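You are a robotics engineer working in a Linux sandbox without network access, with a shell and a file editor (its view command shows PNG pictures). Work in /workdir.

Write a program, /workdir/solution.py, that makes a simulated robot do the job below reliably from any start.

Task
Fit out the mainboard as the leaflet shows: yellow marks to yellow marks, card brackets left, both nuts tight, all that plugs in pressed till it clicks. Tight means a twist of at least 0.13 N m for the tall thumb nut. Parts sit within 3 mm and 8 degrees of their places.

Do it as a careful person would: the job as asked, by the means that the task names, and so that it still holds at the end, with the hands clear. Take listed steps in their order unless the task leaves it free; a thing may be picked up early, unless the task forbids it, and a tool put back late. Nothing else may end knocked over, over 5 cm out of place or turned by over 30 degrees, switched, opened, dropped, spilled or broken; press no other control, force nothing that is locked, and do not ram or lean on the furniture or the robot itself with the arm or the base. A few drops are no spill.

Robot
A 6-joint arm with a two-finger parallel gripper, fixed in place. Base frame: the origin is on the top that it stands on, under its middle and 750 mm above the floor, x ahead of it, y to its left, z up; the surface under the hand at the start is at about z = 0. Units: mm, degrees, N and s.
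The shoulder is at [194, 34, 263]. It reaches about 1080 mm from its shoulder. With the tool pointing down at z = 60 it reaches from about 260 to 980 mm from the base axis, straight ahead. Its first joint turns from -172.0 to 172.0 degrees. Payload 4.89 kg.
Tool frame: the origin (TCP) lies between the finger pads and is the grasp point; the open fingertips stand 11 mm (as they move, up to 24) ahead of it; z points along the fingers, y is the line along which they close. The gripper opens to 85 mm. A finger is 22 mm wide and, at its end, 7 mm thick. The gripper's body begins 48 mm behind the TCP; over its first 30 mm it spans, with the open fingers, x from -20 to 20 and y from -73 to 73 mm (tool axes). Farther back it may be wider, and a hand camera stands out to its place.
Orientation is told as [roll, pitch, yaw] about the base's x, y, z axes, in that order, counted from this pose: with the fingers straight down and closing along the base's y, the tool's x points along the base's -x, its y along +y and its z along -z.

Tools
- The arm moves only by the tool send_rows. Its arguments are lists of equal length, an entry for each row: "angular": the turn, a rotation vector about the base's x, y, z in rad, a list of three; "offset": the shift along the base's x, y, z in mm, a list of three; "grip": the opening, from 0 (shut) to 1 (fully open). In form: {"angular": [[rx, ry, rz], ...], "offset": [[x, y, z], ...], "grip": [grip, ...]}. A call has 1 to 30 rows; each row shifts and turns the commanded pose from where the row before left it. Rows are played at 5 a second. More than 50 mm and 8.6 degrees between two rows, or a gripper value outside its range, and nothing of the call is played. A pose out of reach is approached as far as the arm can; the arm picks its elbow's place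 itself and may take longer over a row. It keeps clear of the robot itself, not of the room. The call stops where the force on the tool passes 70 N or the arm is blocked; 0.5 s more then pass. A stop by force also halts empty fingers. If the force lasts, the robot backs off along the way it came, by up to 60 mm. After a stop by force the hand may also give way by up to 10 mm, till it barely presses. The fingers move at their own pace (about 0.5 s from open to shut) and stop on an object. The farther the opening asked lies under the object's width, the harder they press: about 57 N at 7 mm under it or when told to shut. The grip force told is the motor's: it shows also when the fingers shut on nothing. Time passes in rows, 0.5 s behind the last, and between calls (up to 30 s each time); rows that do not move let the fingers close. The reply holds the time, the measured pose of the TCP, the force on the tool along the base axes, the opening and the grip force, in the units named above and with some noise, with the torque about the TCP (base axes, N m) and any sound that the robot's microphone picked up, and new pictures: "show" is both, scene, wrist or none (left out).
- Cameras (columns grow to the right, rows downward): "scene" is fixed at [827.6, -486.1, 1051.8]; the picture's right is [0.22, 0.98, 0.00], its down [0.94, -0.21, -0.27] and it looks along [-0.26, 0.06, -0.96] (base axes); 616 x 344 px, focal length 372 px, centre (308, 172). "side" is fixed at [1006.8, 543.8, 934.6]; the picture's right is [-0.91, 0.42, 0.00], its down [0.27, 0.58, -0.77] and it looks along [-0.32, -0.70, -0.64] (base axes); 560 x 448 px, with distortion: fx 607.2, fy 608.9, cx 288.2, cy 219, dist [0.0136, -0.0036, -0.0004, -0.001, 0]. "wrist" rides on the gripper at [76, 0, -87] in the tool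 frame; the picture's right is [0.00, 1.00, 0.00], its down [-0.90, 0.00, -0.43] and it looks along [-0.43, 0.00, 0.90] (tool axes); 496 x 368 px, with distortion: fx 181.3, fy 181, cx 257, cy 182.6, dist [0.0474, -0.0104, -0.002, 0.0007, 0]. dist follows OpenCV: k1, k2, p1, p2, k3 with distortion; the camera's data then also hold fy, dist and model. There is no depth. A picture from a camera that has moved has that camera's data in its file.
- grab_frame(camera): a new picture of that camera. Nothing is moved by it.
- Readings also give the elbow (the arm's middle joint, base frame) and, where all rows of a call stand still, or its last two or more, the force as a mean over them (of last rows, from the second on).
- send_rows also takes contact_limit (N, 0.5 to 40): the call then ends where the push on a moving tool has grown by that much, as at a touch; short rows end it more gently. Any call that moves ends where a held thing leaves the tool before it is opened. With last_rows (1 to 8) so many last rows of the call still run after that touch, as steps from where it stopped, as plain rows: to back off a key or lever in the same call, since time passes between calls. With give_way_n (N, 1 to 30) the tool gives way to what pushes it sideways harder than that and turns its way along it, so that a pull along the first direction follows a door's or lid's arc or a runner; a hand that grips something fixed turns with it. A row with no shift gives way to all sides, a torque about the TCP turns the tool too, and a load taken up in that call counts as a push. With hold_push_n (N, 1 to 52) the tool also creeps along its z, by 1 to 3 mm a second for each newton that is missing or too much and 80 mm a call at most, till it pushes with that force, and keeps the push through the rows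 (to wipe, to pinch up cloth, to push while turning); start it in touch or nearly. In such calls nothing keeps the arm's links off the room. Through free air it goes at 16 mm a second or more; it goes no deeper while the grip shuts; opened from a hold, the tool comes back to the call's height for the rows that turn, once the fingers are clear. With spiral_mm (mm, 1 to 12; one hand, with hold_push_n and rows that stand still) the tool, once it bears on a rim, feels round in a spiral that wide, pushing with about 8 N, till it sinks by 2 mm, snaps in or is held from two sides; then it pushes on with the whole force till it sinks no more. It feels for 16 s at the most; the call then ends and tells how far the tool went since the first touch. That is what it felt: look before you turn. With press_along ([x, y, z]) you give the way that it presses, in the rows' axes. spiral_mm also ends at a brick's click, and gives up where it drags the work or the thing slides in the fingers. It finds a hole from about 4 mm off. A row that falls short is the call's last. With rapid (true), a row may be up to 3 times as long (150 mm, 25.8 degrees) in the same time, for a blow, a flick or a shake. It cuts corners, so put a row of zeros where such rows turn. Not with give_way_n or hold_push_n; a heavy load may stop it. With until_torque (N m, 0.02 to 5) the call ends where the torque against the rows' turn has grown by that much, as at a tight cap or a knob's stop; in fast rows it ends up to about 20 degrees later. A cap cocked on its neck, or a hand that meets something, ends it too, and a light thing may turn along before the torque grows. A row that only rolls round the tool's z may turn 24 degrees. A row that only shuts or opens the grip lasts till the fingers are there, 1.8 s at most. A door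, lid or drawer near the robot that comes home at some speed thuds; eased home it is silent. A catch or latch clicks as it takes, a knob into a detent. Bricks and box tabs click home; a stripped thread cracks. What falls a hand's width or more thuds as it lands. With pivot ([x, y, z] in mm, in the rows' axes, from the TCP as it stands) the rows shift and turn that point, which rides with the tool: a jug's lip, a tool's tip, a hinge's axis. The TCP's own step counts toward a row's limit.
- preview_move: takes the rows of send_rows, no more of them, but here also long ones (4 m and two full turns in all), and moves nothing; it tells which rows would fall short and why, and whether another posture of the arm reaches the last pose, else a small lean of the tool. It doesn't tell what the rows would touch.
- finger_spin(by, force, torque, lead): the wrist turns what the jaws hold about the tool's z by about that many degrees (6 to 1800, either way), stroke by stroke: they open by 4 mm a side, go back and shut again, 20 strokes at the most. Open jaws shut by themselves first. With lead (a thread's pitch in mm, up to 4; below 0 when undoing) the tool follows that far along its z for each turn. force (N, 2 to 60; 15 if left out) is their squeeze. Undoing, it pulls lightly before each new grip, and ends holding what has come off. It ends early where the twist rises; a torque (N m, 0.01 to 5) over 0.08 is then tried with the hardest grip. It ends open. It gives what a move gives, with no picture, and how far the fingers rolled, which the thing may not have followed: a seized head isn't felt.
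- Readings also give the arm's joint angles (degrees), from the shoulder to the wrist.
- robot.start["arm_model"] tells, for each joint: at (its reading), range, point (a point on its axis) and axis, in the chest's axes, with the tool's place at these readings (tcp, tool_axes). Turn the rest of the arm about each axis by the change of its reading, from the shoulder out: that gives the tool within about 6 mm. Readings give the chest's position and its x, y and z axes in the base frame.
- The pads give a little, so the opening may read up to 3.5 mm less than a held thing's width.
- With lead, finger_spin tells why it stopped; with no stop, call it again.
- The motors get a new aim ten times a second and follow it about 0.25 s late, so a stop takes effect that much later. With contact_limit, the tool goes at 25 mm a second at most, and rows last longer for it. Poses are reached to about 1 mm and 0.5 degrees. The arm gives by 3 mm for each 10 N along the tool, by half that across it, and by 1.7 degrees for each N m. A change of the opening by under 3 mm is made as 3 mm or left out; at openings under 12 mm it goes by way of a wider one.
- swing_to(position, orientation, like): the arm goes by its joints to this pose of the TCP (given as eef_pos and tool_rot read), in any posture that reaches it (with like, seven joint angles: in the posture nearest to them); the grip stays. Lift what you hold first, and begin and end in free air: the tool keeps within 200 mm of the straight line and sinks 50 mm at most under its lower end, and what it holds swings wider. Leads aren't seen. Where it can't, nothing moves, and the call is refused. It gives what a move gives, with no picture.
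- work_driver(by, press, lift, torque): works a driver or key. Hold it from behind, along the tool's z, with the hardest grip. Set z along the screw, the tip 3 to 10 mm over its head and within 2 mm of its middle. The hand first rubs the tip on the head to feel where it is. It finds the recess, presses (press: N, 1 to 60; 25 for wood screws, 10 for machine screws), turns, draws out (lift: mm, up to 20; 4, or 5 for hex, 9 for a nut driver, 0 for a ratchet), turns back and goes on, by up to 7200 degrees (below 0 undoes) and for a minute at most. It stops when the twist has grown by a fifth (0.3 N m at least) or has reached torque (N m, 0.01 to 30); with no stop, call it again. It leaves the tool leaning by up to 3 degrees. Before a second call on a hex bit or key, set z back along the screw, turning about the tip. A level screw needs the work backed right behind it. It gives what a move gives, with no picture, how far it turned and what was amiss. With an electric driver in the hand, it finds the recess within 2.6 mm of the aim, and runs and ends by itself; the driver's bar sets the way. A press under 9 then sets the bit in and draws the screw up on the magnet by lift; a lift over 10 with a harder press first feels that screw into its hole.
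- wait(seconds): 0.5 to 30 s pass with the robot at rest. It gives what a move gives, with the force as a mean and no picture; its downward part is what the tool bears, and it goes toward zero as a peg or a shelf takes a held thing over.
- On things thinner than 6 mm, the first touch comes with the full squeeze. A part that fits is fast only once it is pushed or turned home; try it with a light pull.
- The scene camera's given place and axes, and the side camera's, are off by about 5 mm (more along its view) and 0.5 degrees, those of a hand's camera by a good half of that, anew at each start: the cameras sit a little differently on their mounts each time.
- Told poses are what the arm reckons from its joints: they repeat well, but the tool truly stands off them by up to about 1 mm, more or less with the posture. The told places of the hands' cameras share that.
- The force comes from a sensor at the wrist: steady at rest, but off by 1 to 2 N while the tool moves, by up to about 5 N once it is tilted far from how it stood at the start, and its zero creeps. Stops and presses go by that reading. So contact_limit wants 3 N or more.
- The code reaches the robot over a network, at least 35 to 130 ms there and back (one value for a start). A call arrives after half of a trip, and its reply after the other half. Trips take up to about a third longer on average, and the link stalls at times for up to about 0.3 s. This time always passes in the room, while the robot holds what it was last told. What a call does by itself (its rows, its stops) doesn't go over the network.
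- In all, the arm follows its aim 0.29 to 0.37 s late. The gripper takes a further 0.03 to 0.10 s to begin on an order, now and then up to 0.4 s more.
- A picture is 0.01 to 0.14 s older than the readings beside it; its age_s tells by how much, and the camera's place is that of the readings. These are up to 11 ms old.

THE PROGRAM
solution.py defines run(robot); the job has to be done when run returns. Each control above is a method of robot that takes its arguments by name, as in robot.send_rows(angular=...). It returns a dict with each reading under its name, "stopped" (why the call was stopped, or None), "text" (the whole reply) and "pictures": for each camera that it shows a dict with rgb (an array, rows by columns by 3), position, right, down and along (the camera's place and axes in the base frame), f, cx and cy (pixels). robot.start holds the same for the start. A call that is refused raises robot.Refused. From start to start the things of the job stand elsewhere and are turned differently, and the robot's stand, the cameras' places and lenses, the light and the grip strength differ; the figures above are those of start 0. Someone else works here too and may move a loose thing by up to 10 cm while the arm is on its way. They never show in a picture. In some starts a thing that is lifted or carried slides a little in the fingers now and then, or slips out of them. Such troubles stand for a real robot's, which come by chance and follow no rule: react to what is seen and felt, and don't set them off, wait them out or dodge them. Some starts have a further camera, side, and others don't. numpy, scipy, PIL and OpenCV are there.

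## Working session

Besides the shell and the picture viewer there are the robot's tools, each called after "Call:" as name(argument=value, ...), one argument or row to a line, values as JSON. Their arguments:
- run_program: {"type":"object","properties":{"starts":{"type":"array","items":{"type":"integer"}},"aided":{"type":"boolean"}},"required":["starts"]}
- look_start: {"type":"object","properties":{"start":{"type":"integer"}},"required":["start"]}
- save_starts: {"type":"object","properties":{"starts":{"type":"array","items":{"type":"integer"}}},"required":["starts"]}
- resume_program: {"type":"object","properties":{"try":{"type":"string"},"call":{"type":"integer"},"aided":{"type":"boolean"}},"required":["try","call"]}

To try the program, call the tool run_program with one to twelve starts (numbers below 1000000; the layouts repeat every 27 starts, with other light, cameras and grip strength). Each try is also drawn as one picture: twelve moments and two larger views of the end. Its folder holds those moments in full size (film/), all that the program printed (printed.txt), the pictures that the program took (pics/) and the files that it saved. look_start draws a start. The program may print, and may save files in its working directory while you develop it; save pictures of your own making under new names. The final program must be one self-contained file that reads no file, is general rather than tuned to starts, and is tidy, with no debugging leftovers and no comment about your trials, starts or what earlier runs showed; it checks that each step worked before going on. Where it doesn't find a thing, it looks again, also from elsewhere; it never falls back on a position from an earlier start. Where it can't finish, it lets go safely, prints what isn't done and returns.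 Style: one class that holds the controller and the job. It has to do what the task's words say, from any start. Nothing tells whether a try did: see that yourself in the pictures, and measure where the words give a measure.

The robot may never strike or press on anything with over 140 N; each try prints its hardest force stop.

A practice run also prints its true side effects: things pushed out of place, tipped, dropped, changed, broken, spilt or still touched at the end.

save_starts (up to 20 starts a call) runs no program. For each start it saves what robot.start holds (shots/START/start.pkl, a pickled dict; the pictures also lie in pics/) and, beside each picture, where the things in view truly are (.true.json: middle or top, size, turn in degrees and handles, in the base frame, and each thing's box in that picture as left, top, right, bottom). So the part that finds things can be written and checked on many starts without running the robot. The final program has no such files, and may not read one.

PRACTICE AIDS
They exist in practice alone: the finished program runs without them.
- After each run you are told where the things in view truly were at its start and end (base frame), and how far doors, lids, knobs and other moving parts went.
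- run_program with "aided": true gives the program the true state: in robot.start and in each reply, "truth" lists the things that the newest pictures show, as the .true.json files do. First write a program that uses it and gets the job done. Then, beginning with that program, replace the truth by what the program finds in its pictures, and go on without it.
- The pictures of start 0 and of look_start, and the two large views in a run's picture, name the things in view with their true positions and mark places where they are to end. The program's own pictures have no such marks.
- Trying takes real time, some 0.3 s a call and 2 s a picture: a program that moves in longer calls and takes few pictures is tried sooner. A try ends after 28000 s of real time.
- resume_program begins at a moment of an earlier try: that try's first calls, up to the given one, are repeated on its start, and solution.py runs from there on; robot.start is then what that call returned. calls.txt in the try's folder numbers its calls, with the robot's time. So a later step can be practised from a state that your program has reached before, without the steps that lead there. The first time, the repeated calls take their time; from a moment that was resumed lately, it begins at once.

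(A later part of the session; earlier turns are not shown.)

```bash
cd /workdir; wc -l runs/013_*/log.txt; cut -c1-210 runs/013_start16/log.txt | sed -n '30,215p'
```

```text
  2009 runs/013_start1/log.txt
  1531 runs/013_start10/log.txt
  1267 runs/013_start16/log.txt
  1515 runs/013_start17/log.txt
  6322 total
[24 66s]      search 4 spacer v [11, 12, 10] score 0.31 seen 207 merit 0.19 e0.05 c0.04 [-1.36, -4.68, 0.04, 0.41, -0.41, 0.0] lean 0.6
[24 66s]      search 5 spacer v [10, 11, 9] score 0.47 seen 193 merit 0.33 e0.08 c0.22 [-6.91, -0.18, -0.06, 0.46, 0.33, 0.0] lean 0.6
[24 66s]      search 6 socket frame v [18, 15, 16] score 0.71 seen 1234 merit 0.71 e0.36 c0.71 [0.02, -0.14, 0.23, -0.43, 0.54, -0.11] lean 0.7
[24 66s]      search 7 heat sink v [16, 15, 12] score 0.71 seen 1065 merit 0.69 e0.31 c0.71 [0.31, -0.2, -0.45, 0.06, 0.32, -0.01] lean 0.3
[24 66s]      search 8 thumb nut v [9, 11, 12] score 0.29 seen 379 merit 0.16 e0.04 c0.01 [5.35, -1.69, 0.92, -0.34, 1.16, 0.0] lean 1.2
[24 66s]      search 9 thumb nut v [9, 11, 12] score 0.31 seen 350 merit 0.16 e0.03 c0.01 [-1.97, -5.77, -0.55, 0.32, 0.3, 0.0] lean 0.4
[24 66s]      search 10 fan v [12, 16, 15] score 0.67 seen 943 merit 0.64 e0.33 c0.56 [0.44, -0.28, -0.55, -0.31, 0.71, 0.26] lean 0.8
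[24 66s]      search 11 memory stick v [8, 13, 7] score 0.81 seen 641 merit 0.79 e0.45 c0.67 [0.4, -0.37, -0.4, 0.13, 0.21, 0.02] lean 0.2
[24 66s]      search 12 memory stick v [8, 13, 7] score 0.82 seen 626 merit 0.83 e0.47 c0.76 [0.28, -0.11, -0.26, 0.52, 0.11, 0.11] lean 0.5
[24 66s]      search 13 memory stick v [8, 7, 13] score 0.79 seen 639 merit 0.79 e0.43 c0.71 [0.3, -0.13, -0.37, 0.76, 0.18, 0.07] lean 0.8
[24 66s]      search 14 memory stick v [8, 7, 13] score 0.82 seen 579 merit 0.81 e0.43 c0.74 [0.18, 0.07, -0.39, 1.24, 0.08, 0.18] lean 1.2
[24 66s]      search 15 coin cell v [15, 18, 16] score 0.64 seen 230 merit 0.66 e0.31 c0.74 [0.5, -0.2, 0.17, -0.26, 0.12, -0.0] lean 0.3
[24 66s]      search 16 boot stick v [9, 6, 12] score 0.67 seen 375 merit 0.71 e0.37 c0.76 [-0.06, 0.08, -0.81, 1.17, -0.69, -0.41] lean 1.3
[24 66s]      search 17 power switch v [9, 12, 6] score 0.48 seen 377 merit 0.15 e0.17 c0.00 [-1.36, 4.97, 0.29, -0.54, -0.57, -0.16] lean 0.8
[24 66s]      search 18 beeper v [9, 12, 8] score 0.41 seen 186 merit 0.17 e0.12 c0.01 [-0.94, 1.91, -0.14, 0.7, -1.09, 0.0] lean 1.3
[24 66s]      search 19 graphics card v [19, 18, 14] score 0.71 seen 1412 merit 0.68 e0.36 c0.58 [0.83, -0.12, 0.29, -0.02, 1.21, 0.04] lean 1.2
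[24 66s]      search 20 sound card v [19, 18, 14] score 0.66 seen 1528 merit 0.69 e0.33 c0.80 [1.86, 0.13, 0.4, -0.13, 2.52, 0.22] lean 2.5
[24 66s]      search 21 network card v [18, 19, 14] score 0.67 seen 1442 merit 0.66 e0.34 c0.63 [1.82, 0.17, 0.29, -0.01, 2.64, -0.0] lean 2.6
[24 66s]      search 22 thumb nut v [6, 9, 7] score 0.55 seen 398 merit 0.43 e0.14 c0.34 [-9.82, -3.99, 0.29, 0.0, -178.78, -1.15] lean 178.6
[24 66s]      search 23 thumb nut v [10, 9, 5] score 0.66 seen 486 merit 0.60 e0.24 c0.59 [1.91, 6.24, -10.41, 76.75, 64.5, -76.38] lean 90.3
[24 66s]      search 24 thumb nut v [10, 11, 9] score 0.41 seen 394 merit 0.32 e0.14 c0.17 [-1.49, 0.48, -13.94, -2.0, 90.93, 2.02] lean 90.9
[24 66s]      search 25 thumb nut v [9, 12, 11] score 0.70 seen 420 merit 0.60 e0.21 c0.61 [6.78, -0.04, -2.68, 41.87, 82.92, -41.76] lean 90.2
[24 66s] > inspect thumb nut at [ 217.5 -163.8   17.9] lean 90 known False
[25 78s]     {} -> None [834.8, -116.3, 83.8] F [-0.4, -0.4, -0.4] T [0.07, -0.06, 0.01] w 85.0 {"joints allow a turn about the tool's z of": [190.0, -150.0]}
[26 79s]     {} -> None [757.2, -182.7, 84.1] F [0.0, 0.1, 0.2] T [0.0, 0.01, 0.0] w 85.0 {"joints allow a turn about the tool's z of": [200.0, -150.0]}
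[27 81s]     {} -> None [835.4, -248.9, 84.3] F [0.1, -0.2, -0.1] T [-0.01, 0.02, 0.01] w 85.0 {"joints allow a turn about the tool's z of": [200.0, -140.0]}
[27 81s]      search 26 thumb nut v [20, 21, 22] score 0.66 seen 703 merit 0.60 e0.20 c0.68 [-0.06, -0.63, 0.41, -0.45, -0.19, -0.72] lean 89.7
[27 81s] < inspect True lean 90 
[27 81s] > inspect thumb nut at [ 296.2 -216.4   10.2] lean 90 known False
[28 83s]     {} -> None [887.3, -37.3, 77.1] F [0.2, -0.4, 0.2] T [0.05, 0.01, 0.01] w 85.0 {"joints allow a turn about the tool's z of": [180.0, -160.0]}
[29 84s]     {} -> None [810.2, -103.9, 76.3] F [0.5, 0.1, 0.2] T [-0.01, 0.08, 0.0] w 85.0 {"joints allow a turn about the tool's z of": [190.0, -150.0]}
[30 86s]     {} -> None [888.8, -169.7, 76.5] F [-0.2, -0.3, -0.2] T [0.03, -0.02, 0.0] w 85.0 {"joints allow a turn about the tool's z of": [190.0, -150.0]}
[30 86s]      search 27 thumb nut v [23, 24, 25] score 0.66 seen 661 merit 0.60 e0.25 c0.59 [0.2, -0.42, -0.13, -0.38, 0.06, -0.09] lean 89.9
[30 86s] < inspect True lean 90 
[30 86s]      search 28 chipset cooler v [6, 9, 7] score 0.82 seen 1048 merit 0.70 e0.18 c0.79 [0.51, -1.16, 0.68, -1.24, 0.17, 82.92] lean 1.1
[30 86s] > inspect chipset cooler at [ 428.8 -120.     8.8] lean 1 known False
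[31 89s]     {} -> None [791.0, 94.6, 75.3] F [0.0, -0.6, -0.1] T [0.1, -0.03, 0.01] w 85.0 {"joints allow a turn about the tool's z of": [170.0, -170.0]}
[32 91s]     {} -> None [713.8, 28.7, 75.4] F [0.2, -0.3, 0.1] T [0.04, 0.03, 0.01] w 85.0 {"joints allow a turn about the tool's z of": [180.0, -160.0]}
[33 92s]     {} -> None [792.1, -37.3, 75.0] F [0.1, 0.6, 0.0] T [-0.1, 0.03, 0.01] w 85.0 {"joints allow a turn about the tool's z of": [180.0, -160.0]}
[33 92s]      search 29 chipset cooler v [26, 27, 28] score 0.82 seen 2064 merit 0.81 e0.39 c0.83 [0.15, 0.07, 0.11, 0.77, 0.66, 0.17] lean 0.2
[33 92s] < inspect True lean 0 
[33 92s]      search 30 power switch v [10, 11, 9] score 0.66 seen 344 merit 0.63 e0.25 c0.71 [-0.12, -0.15, -3.45, 70.07, 63.49, 68.26] lean 87.2
[33 92s] > inspect power switch at [ 247.3 -221.9    7.4] lean 87 known False
[34 95s]     {} -> None [892.9, -89.0, 69.2] F [-0.2, 0.0, -0.1] T [-0.01, -0.02, 0.01] w 85.0 {"joints allow a turn about the tool's z of": [190.0, -160.0]}
[35 97s]     {} -> None [818.6, -153.1, 69.8] F [-0.3, -0.1, 0.0] T [0.03, -0.02, 0.01] w 85.0 {"joints allow a turn about the tool's z of": [190.0, -150.0]}
[36 98s]     {} -> None [894.3, -216.2, 70.0] F [0.0, 0.2, -0.2] T [-0.04, 0.0, 0.01] w 85.0 {"joints allow a turn about the tool's z of": [190.0, -150.0]}
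[36 98s]      search 31 power switch v [29, 30, 31] score 0.70 seen 542 merit 0.70 e0.35 c0.72 [0.05, -0.44, -0.37, -0.8, 3.88, 0.81] lean 91.1
[36 98s] < inspect True lean 91 TRUE-EST [ 0.1  0.3 -0. ] tilt 90 yaw 87.0 (est 86)
[36 98s]      search 32 beeper v [7, 8] score 0.73 seen 126 merit 0.65 e0.27 c0.59 [3.61, 1.56, -2.96, 106.29, 42.2, -96.47] lean 95.1
[36 98s] > inspect beeper at [454.1  26.9   7.5] lean 95 known False
[37 103s]     {} -> None [644.0, 118.3, 68.9] F [0.1, 0.1, -0.3] T [-0.01, 0.0, 0.01] w 85.0 {"joints allow a turn about the tool's z of": [170.0, -170.0]}
[38 104s]     {} -> None [569.5, 53.6, 68.9] F [-0.1, 0.3, 0.0] T [-0.04, -0.01, 0.01] w 85.0 {"joints allow a turn about the tool's z of": [180.0, -160.0]}
[39 107s]     {} -> None [645.6, -9.6, 68.5] F [0.2, -0.2, 0.1] T [0.03, 0.04, 0.02] w 85.0 {"joints allow a turn about the tool's z of": [190.0, -160.0]}
[39 107s]      search 33 beeper v [32, 33, 34] score 0.74 seen 421 merit 0.71 e0.34 c0.68 [0.98, 0.15, -0.27, -7.8, -1.12, -0.3] lean 90.4
[39 107s] < inspect True lean 90 TRUE-EST [-0.1  0.  -0.2] tilt 91 yaw 139.0 (est -43)
[39 107s]      search 34 spacer v [11, 12, 10] score 0.68 seen 239 merit 0.64 e0.36 c0.51 [-0.75, -0.22, 0.43, -0.32, -0.9, 0.0] lean 1.0
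[39 107s]      search 35 spacer v [11, 10, 12] score 0.68 seen 227 merit 0.64 e0.34 c0.53 [1.5, -0.41, 0.26, -0.62, -3.06, 0.0] lean 3.1
[39 107s] > inspect spacer at [ 107.3 -233.7    7. ] lean 1 known False
[40 112s]     {} -> None [905.0, -229.9, 66.3] F [0.6, -0.4, 0.0] T [0.07, 0.09, 0.01] w 85.0 {"joints allow a turn about the tool's z of": [200.0, -150.0]}
[41 113s]     {} -> None [831.5, -292.8, 66.5] F [0.4, -0.4, -0.4] T [0.07, 0.06, 0.0] w 85.0 {"joints allow a turn about the tool's z of": [200.0, -140.0]}
[42 115s]     {} -> None [864.8, -385.6, 66.0] F [0.0, 0.2, -0.1] T [-0.03, 0.0, 0.01] w 85.0 {"joints allow a turn about the tool's z of": [180.0, -170.0]}
[42 115s]      search 36 spacer v [35, 36, 37] score 0.78 seen 394 merit 0.73 e0.43 c0.49 [0.36, -0.38, -0.25, 0.24, 1.06, -0.0] lean 0.2
[42 115s] < inspect True lean 0 TRUE-EST [-0.1  0.3  0.3] tilt 0 yaw 88.0 (est 0)
[42 115s] > inspect spacer at [ 192.1 -236.     6.8] lean 3 known False
[43 117s]     {} -> None [929.3, -190.4, 66.6] F [-0.1, -0.3, -0.4] T [0.04, -0.03, 0.0] w 85.0 {"joints allow a turn about the tool's z of": [160.0, -180.0]}
[44 118s]     {} -> None [833.6, -209.3, 66.9] F [0.2, 0.0, -0.5] T [0.01, 0.03, 0.01] w 85.0 {"joints allow a turn about the tool's z of": [170.0, -180.0]}
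[45 120s]     {} -> None [866.2, -300.8, 66.3] F [0.5, -0.2, -0.4] T [0.03, 0.08, 0.0] w 85.0 {"joints allow a turn about the tool's z of": [170.0, -170.0]}
[45 120s]      search 37 spacer v [38, 39, 40] score 0.83 seen 394 merit 0.70 e0.44 c0.46 [0.28, -0.13, 0.0, 0.59, 2.58, 0.0] lean 0.5
[45 120s] < inspect True lean 0 TRUE-EST [-0.3  0.2  0.2] tilt 0 yaw -91.0 (est 0)
[45 120s] STATE 45 wall 149s cpu 20s
[45 120s] STOCK processor [-329.12 -115.1    17.83] yaw 89.9 lean 1.3
[45 120s] STOCK spacer [ 191.95 -236.32    0.35] yaw -90.0 lean 0.5
[45 120s] STOCK spacer [ 106.89 -234.07    0.24] yaw -90.0 lean 0.2
[45 120s] STOCK socket frame [-270.16 -114.99   18.23] yaw -0.1 lean 0.7
[45 120s] STOCK heat sink [ -90.18 -185.22   -0.45] yaw 90.0 lean 0.3
[45 120s] STOCK thumb nut [ 316.01 -220.18   10.03] yaw 171.8 lean 89.9
[45 120s] STOCK thumb nut [ 233.48 -151.76   18.19] yaw -161.3 lean 89.7
[45 120s] STOCK fan [  49.66 -185.32   -0.55] yaw 0.3 lean 0.8
[45 120s] STOCK memory stick [242.67  44.67   7.6 ] yaw 0.0 lean 0.2
[45 120s] STOCK memory stick [281.05  44.75   7.74] yaw 0.1 lean 0.5
[45 120s] STOCK memory stick [319.1   44.76   7.63] yaw 0.1 lean 0.8
[45 120s] STOCK memory stick [357.46  44.85   7.61] yaw 0.2 lean 1.2
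[45 120s] STOCK coin cell [-208.21 -115.49   18.17] yaw 0.0 lean 0.3
[45 120s] STOCK chipset cooler [ 428.89 -120.16    0.91] yaw -6.9 lean 0.2
[45 120s] STOCK boot stick [315.53 -90.21   7.19] yaw -0.4 lean 1.4
[45 120s] STOCK power switch [ 247.58 -211.15    7.27] yaw -3.5 lean 91.0
[45 120s] STOCK beeper [461.47  18.52   7.3 ] yaw -132.4 lean 90.4
[45 120s] STOCK graphics card [-297.34  104.97    8.38] yaw 0.0 lean 1.2
[45 120s] STOCK sound card [-322.17   49.76    8.63] yaw 0.2 lean 2.5
[45 120s] STOCK network card [-329.03   -5.08    8.52] yaw -0.0 lean 2.6
[45 120s] ===== processor
[45 120s] > pick processor at [-329.1 -115.1   20. ] lean 1 tilt 26 area 9.5
[46 124s]     {} -> None [712.5, -724.5, 82.7] F [0.0, 0.0, -1.0] T [-0.06, -0.01, -0.02] w 67.9 {'mean force': [-0.35, -0.4, -0.83], "joints allow a turn about the tool's z of": [140.0, -210.0]}
[46 124s]      search 38 processor v [41] score 0.59 seen 358 merit 0.64 e0.33 c0.71 [1.13, -0.91, -0.07, 0.36, 0.17, -0.11] lean 1.4
[47 127s]     {'contact_limit': 6} -> None [713.7, -726.2, 47.1] F [-0.4, -0.2, -0.9] T [-0.05, -0.07, 0.01] w 45.2 {"joints allow a turn about the tool's z of": [140.0, -210.0]}
[48 128s]     {} -> None [713.7, -726.1, 47.4] F [-0.4, 0.0, -0.1] T [-0.1, -0.07, 0.0] w 37.4 {'mean force': [-0.34, -0.08, -0.17], "joints allow a turn about the tool's z of": [140.0, -210.0]}
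[49 129s]     {} -> None [713.0, -725.4, 82.8] F [-0.4, -0.3, -1.5] T [-0.04, -0.05, -0.02] w 37.4 {"joints allow a turn about the tool's z of": [140.0, -210.0]}
[49 129s] < pick w 37.4 of 37.5 TRUE-EST [-0.4  2.2 36. ] tilt 0 yaw 179.0 (est 180)
[49 129s] > mount_part tilt 25 w 37.4
[49 129s] > insert (2.2, 1.5) {}
[50 134s]     {} -> None REL [-0.04  0.22 15.3 ] [-0.   0.   0.1] F [0.5, -1.4, -1.2] T [0.19, 0.08, -0.06] w 37.4 {"joints allow a turn about the tool's z of": [30.0, -310.0]}
[50 134s]      search 39 processor v [42] score 0.67 seen 390 merit 0.66 e0.35 c0.57 [0.64, -0.57, -0.44, -0.25, 0.14, -0.35] lean 0.3
[50 134s]      search 40 processor v [42] score 0.65 seen 387 merit 0.64 e0.35 c0.57 [2.67, -0.51, -1.03, -0.26, -14.68, -0.31] lean 0.4
[50 134s]      fit 41 board v [42] score 0.68 seen 2376  [0.71, -0.12, 0.07, -0.1, 0.1, 0.02] lean 0.1
[51 135s]     {} -> None REL [ 1.   -0.49  5.36] [-0.3  0.2  0.2] F [0.1, -0.7, -0.8] T [0.08, 0.0, -0.03] w 37.4 {"joints allow a turn about the tool's z of": [30.0, -310.0]}
[52 136s]     {} -> None REL [ 1.   -0.49  5.26] [-0.3  0.2  0.2] F [-0.2, -0.5, -0.3] T [0.06, -0.08, -0.02] w 37.4 {"joints allow a turn about the tool's z of": [30.0, -310.0]}
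[53 137s]     {} -> None REL [ 1.02 -0.19  5.04] [ 0.2 -0.1  0.1] F [0.2, -0.9, -1.4] T [0.12, 0.05, -0.04] w 37.4 {"joints allow a turn about the tool's z of": [30.0, -310.0]}
[53 137s] < line_up REL [ 1.02 -0.19  5.04] [ 0.2 -0.1  0.1]
[54 138s]     {'contact_limit': 4} -> stopped in row 4: the force on the tool changed by as much as was asked; the commanded pose now lies on the row's line, as far along as the tool got REL [ 1.22 -0.19  2.14]
[55 156s]     {'hold_push_n': 7.8, 'spiral_mm': 3} -> None REL [2.34 0.29 1.73] [-0.7 -0.4 -0.9] F [-3.5, -9.0, 8.3] T [0.12, -0.03, 0.1] w 37.4 {'mean force': [-0.61, -1.56, 6.16], "joints allow a turn about t
[56 157s]     {} -> None REL [2.54 0.38 1.84] [-0.9 -0.4 -0.4] F [0.9, -9.2, 0.1] T [-0.08, 0.02, 0.12] w 37.4 {"joints allow a turn about the tool's z of": [30.0, -310.0]}
[57 158s]     {} -> None REL [ 2.3   4.03 14.73] [-0.3 -0.3 -0.7] F [0.5, -0.3, -1.8] T [0.05, 0.09, -0.03] w 37.4 {"joints allow a turn about the tool's z of": [30.0, -310.0]}
[58 159s]     {} -> None REL [ 0.54  0.05 15.55] [ 0.   0.1 -0.1] F [0.4, -0.9, -1.7] T [0.13, 0.1, -0.04] w 37.4 {"joints allow a turn about the tool's z of": [30.0, -310.0]}
[58 159s]      search 42 processor v [43] score 0.69 seen 360 merit 0.67 e0.38 c0.55 [0.07, -0.06, -0.03, 0.01, -1.0, 0.08] lean 0.9
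[58 159s]      search 43 processor v [43] score 0.70 seen 361 merit 0.68 e0.39 c0.55 [4.03, -0.03, 0.5, 0.01, -16.92, -0.06] lean 1.9
[58 159s]      fit 44 board v [43] score 0.68 seen 2378  [0.69, 0.23, -0.14, -0.12, 0.08, 0.02] lean 0.1
[59 160s]     {} -> None REL [0.55 0.15 4.76] [-0.1 -0.2 -0.1] F [-0.3, -0.8, -1.0] T [0.1, -0.04, -0.03] w 37.4 {"joints allow a turn about the tool's z of": [30.0, -310.0]}
[59 160s] < line_up REL [0.55 0.15 4.76] [-0.1 -0.2 -0.1]
[60 161s]     {'contact_limit': 4} -> stopped in row 4: the force on the tool changed by as much as was asked; the commanded pose now lies on the row's line, as far along as the tool got REL [0.55 0.21 1.37] [-
[60 161s] > release REL [0.55 0.21 1.37] [-0.1 -0.2 -0.1] w 37.4
[61 163s]     {} -> None [544.5, -399.8, 50.9] F [0.1, -0.9, -1.0] T [0.13, 0.02, -0.04] w 46.4 {'mean force': [-0.01, -0.76, -0.67], "joints allow a turn about the tool's z of": [30.0, -310.0]}
[62 164s]     {} -> None [544.6, -400.0, 86.2] F [-0.3, -0.6, -1.1] T [0.07, -0.02, -0.03] w 46.4 {"joints allow a turn about the tool's z of": [30.0, -310.0]}
[63 166s]     {} -> None [509.8, -400.4, 110.1] F [0.1, -0.2, -0.6] T [0.04, 0.0, 0.0] w 85.0 {"joints allow a turn about the tool's z of": [50.0, -300.0]}
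[63 166s]      fit 45 board v [44] score 0.72 seen 2385  [0.34, 0.3, -0.21, -0.02, 0.05, -0.03] lean 0.1
[63 166s]      search 46 processor v [44] score 0.69 seen 294 merit 0.78 e0.47 c0.80 [0.37, 0.16, -0.12, 0.54, 0.91, -0.14] lean 1.1
[63 166s] < sits True clicked False TRUE-EST [-0.3  0.6  0.2] tilt 0 yaw 90.0 (est 90)
[63 166s] STATE 63 wall 236s cpu 21s
[63 166s] ===== spacer
[63 166s] > pick spacer at [ 192.  -236.3    6.8] lean 0 tilt 0 area 60.0
[64 171s]     {} -> None [832.2, -207.9, 69.0] F [-0.1, -0.1, 0.1] T [0.01, -0.01, 0.02] w 44.5 {"joints allow a turn about the tool's z of": [40.0, -300.0]}
[64 171s]      search 47 spacer v [45] score 0.82 seen 99 merit 0.67 e0.37 c0.43 [0.06, -0.41, -0.0, -0.01, 0.02, -0.0] lean 0.5
[65 174s]     {'contact_limit': 6} -> None [831.7, -208.7, 33.5] F [0.3, 0.2, 0.0] T [-0.03, 0.04, 0.0] w 21.4 {"joints allow a turn about the tool's z of": [40.0, -300.0]}
[66 175s]     {} -> None [831.8, -208.7, 33.6] F [0.1, 0.1, -0.3] T [-0.01, 0.0, 0.01] w 13.3 {'mean force': [0.15, 0.18, -0.11], "joints allow a turn about the tool's z of": [40.0, -300.0]}
[67 177s]     {} -> None [831.8, -208.5, 68.8] F [0.6, 0.3, -0.6] T [-0.05, 0.07, -0.01] w 13.3 {"joints allow a turn about the tool's z of": [40.0, -300.0]}
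[67 177s] < pick w 13.3 of 14 TRUE-EST [-0.4 -0.3 35.2] tilt 1 yaw -90.0 (est 0)
[67 177s] > mount_part tilt 0 w 13.3
[67 177s] > insert (26.5, 1.5) {}
[68 180s]     {} -> None REL [-0.41 -0.28 39.45] [-0.1  0.1  0.2] F [0.3, 0.4, -0.7] T [-0.04, 0.07, 0.01] w 13.3 {"joints allow a turn about the tool's z of": [40.0, -310.0]}
[68 180s]      search 48 spacer v [46] score 0.76 seen 92 merit -0.10 e0.29 c-0.21 [0.52, -0.32, -0.12, 0.04, 0.05, 0.0] lean 0.2
[68 180s]      search 49 spacer v [46] score 0.35 seen 93 merit 0.28 e0.09 c0.24 [-6.11, 0.39, 4.54, 0.15, 1.93, -0.02] lean 17.0
[68 180s]      fit 50 board v [46] score 0.71 seen 3175  [0.25, 0.01, -0.05, -0.08, 0.08, -0.02] lean 0.1
[69 181s]     {} -> None REL [ 0.89  0.6  29.44] [ 0.  -0.1  0.2] F [0.3, 0.5, 0.1] T [-0.08, 0.09, -0.02] w 13.3 {"joints allow a turn about the tool's z of": [40.0, -300.0]}
[70 182s]     {} -> None REL [ 0.95  0.15 29.64] [0.1 0.  0.2] F [0.2, 0.8, 0.5] T [-0.12, 0.1, -0.03] w 13.3 {"joints allow a turn about the tool's z of": [40.0, -300.0]}
[71 183s]     {} -> None REL [ 1.05  0.15 29.64] [0.1 0.  0.2] F [0.0, 0.8, -0.2] T [-0.11, 0.04, -0.03] w 13.3 {"joints allow a turn about the tool's z of": [40.0, -300.0]}
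[72 184s]     {} -> None REL [ 0.05  0.55 29.74] [0.1 0.  0.2] F [0.0, 0.4, 0.1] T [-0.06, 0.05, -0.01] w 13.3 {"joints allow a turn about the tool's z of": [40.0, -300.0]}
[72 184s] < line_up REL [ 0.05  0.55 29.74] [0.1 0.  0.2]
[73 188s]     {'contact_limit': 4} -> stopped in row 15: the force on the tool changed by as much as was asked; the commanded pose now lies on the row's line, as far along as the tool got REL [ 0.85 -0.35  3.64
[74 194s]     {'hold_push_n': 8.3, 'spiral_mm': 3} -> stopped in row 5: it sank and bears again, or is held from two sides; the commanded pose is now the measured one REL [ 6.22 -4.16  3.23] [-0.2 -0.1 -0.2] F 
[75 196s]     {} -> None REL [ 6.02 -4.36 39.23] [-0.2 -0.1 -0.2] F [0.2, 0.8, 0.1] T [-0.11, 0.08, -0.06] w 13.3 {"joints allow a turn about the tool's z of": [40.0, -310.0]}
[76 198s]     {} -> None REL [ 0.87 -0.22 39.35] [ 0.1  0.2 -0.2] F [0.3, 1.0, 0.6] T [-0.15, 0.11, -0.02] w 13.3 {"joints allow a turn about the tool's z of": [40.0, -300.0]}
[76 198s]      search 51 spacer v [47] score 0.39 seen 92 merit 0.06 e0.09 c-0.07 [-0.21, -0.01, -0.01, 0.02, 0.05, -0.01] lean 0.3
[76 198s]      search 52 spacer v [47] score 0.70 seen 91 merit 0.28 e0.30 c0.11 [10.43, -1.29, -4.96, -2.78, -29.32, -0.05] lean 14.2
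[76 198s]      fit 53 board v [47] score 0.71 seen 2497  [-0.01, -0.11, 0.26, -0.02, 0.04, -0.03] lean 0.0
[77 199s]     {} -> None REL [-0.2  -0.01 29.83] [ 0.1  0.4 -0. ] F [0.7, 0.2, -0.6] T [-0.02, 0.11, 0.01] w 13.3 {"joints allow a turn about the tool's z of": [30.0, -310.0]}
[77 199s] < line_up REL [-0.2  -0.01 29.83] [ 0.1  0.4 -0. ]
[78 202s]     {'contact_limit': 4} -> stopped in row 15: the force on the tool changed by as much as was asked; the commanded pose now lies on the row's line, as far along as the tool got REL [-0.55  0.08  3.93
[79 209s]     {'hold_push_n': 9.6, 'spiral_mm': 4} -> stopped in row 5: it sank and bears again, or is held from two sides; the commanded pose is now the measured one REL [-1.07  0.23 -0.95] [-0.  -0.7  0.2] F 
[79 209s] > release REL [-1.07  0.23 -0.95] [-0.  -0.7  0.2] w 13.3
[80 210s]     {} -> None [590.2, -399.9, 49.9] F [0.1, 0.2, -0.3] T [-0.03, 0.01, 0.01] w 21.8 {'mean force': [0.22, 0.36, -0.21], "joints allow a turn about the tool's z of": [30.0, -310.0]}
[81 212s]     {} -> None [590.1, -399.6, 84.9] F [-0.2, 0.3, -0.5] T [-0.05, -0.02, -0.01] w 21.8 {"joints allow a turn about the tool's z of": [30.0, -310.0]}
[82 214s]     {} -> None [552.4, -397.1, 78.5] F [0.1, 0.8, -0.4] T [-0.1, 0.01, 0.0] w 85.0 {"joints allow a turn about the tool's z of": [40.0, -310.0]}
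[82 214s]      fit 54 board v [48] score 0.72 seen 3117  [0.1, -0.06, 0.13, -0.07, 0.1, -0.01] lean 0.1
[82 214s]      search 55 spacer v [48] score 0.85 seen 96 merit 0.79 e0.43 c0.62 [-0.53, -0.27, 0.06, 0.08, -0.06, -0.0] lean 0.1
[82 214s] < sits True clicked False TRUE-EST [-0.3  0.6 -0.3] tilt 0 yaw -120.0 (est -30)
[82 214s] STATE 82 wall 332s cpu 24s
[82 214s] ===== spacer
[82 214s] > pick spacer at [ 106.9 -234.1    6.7] lean 0 tilt 10 area 48.0
[83 222s]     {} -> None [832.6, -292.8, 70.0] F [-0.1, -0.4, -0.6] T [0.05, -0.03, 0.01] w 44.9 {"joints allow a turn about the tool's z of": [20.0, -330.0]}
[83 222s]      search 56 spacer v [49] score 0.86 seen 103 merit 0.54 e0.43 c0.32 [0.72, -0.2, -0.01, -0.04, -0.01, 0.0] lean 0.2
[84 225s]     {'contact_limit': 6} -> None [833.5, -293.5, 34.7] F [0.2, 0.0, -0.2] T [-0.01, 0.01, 0.0] w 21.4 {"joints allow a turn about the tool's z of": [20.0, -330.0]}
[85 226s]     {} -> None [833.5, -293.5, 34.7] F [0.4, 0.0, -0.2] T [-0.01, 0.02, 0.0] w 14.0 {'mean force': [0.26, 0.24, -0.12], "joints allow a turn about the tool's z of": [20.0, -330.0]}
[86 228s]     {} -> None [833.3, -293.5, 69.9] F [0.3, -0.2, -0.4] T [0.03, 0.03, -0.01] w 14.0 {"joints allow a turn about the tool's z of": [20.0, -330.0]}
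[86 228s] < pick w 14.0 of 14 TRUE-EST [-0.9 -0.5 35.3] tilt 0 yaw 88.0 (est 0)
[86 228s] > mount_part tilt 10 w 14.0
[86 228s] > insert (26.5, 1.5) {}
[87 231s]     {} -> None REL [-0.76 -0.34 39.66] [-0.4  0.1  0.2] F [0.5, 0.4, -0.3] T [-0.03, 0.05, 0.01] w 14.0 {"joints allow a turn about the tool's z of": [10.0, -330.0]}
[87 231s]      search 57 spacer v [50] score 0.69 seen 108 merit 0.29 e0.22 c0.12 [-0.31, -0.13, 0.1, -0.0, -0.04, 0.01] lean 0.4
[87 231s]      search 58 spacer v [50] score 0.47 seen 130 merit 0.33 e0.19 c0.15 [5.47, -3.46, 3.18, -11.66, -18.31, 0.15] lean 6.9
[87 231s]      fit 59 board v [50] score 0.74 seen 2315  [0.31, 0.0, -0.27, 0.0, 0.16, 0.0] lean 0.2
[88 232s]     {} -> None REL [ 0.34  0.13 28.95] [-0.4  0.   0.2] F [0.2, -0.2, -0.3] T [0.03, 0.01, 0.03] w 14.0 {"joints allow a turn about the tool's z of": [10.0, -330.0]}
[88 232s] < line_up REL [ 0.34  0.13 28.95] [-0.4  0.   0.2]
[89 236s]     {'contact_limit': 4} -> stopped in row 17: the force on the tool changed by as much as was asked; the commanded pose now lies on the row's line, as far along as the tool got REL [ 0.24 -0.07  0.15
[89 236s] > release REL [ 0.24 -0.07  0.15] [-0.4  0.   0.2] w 14.0
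[90 238s]     {} -> None [491.1, -401.8, 51.3] F [0.4, -0.4, 0.1] T [0.07, 0.03, 0.03] w 21.8 {'mean force': [0.2, -0.04, 0.18], "joints allow a turn about the tool's z of": [10.0, -330.0]}
[91 239s]     {} -> None [491.1, -401.0, 86.5] F [0.2, 0.2, -1.0] T [0.0, 0.03, 0.0] w 21.8 {"joints allow a turn about the tool's z of": [10.0, -330.0]}
[92 240s]     {} -> None [460.8, -382.8, 103.4] F [0.2, 0.5, -0.8] T [-0.07, 0.03, 0.0] w 85.0 {"joints allow a turn about the tool's z of": [20.0, -330.0]}
```

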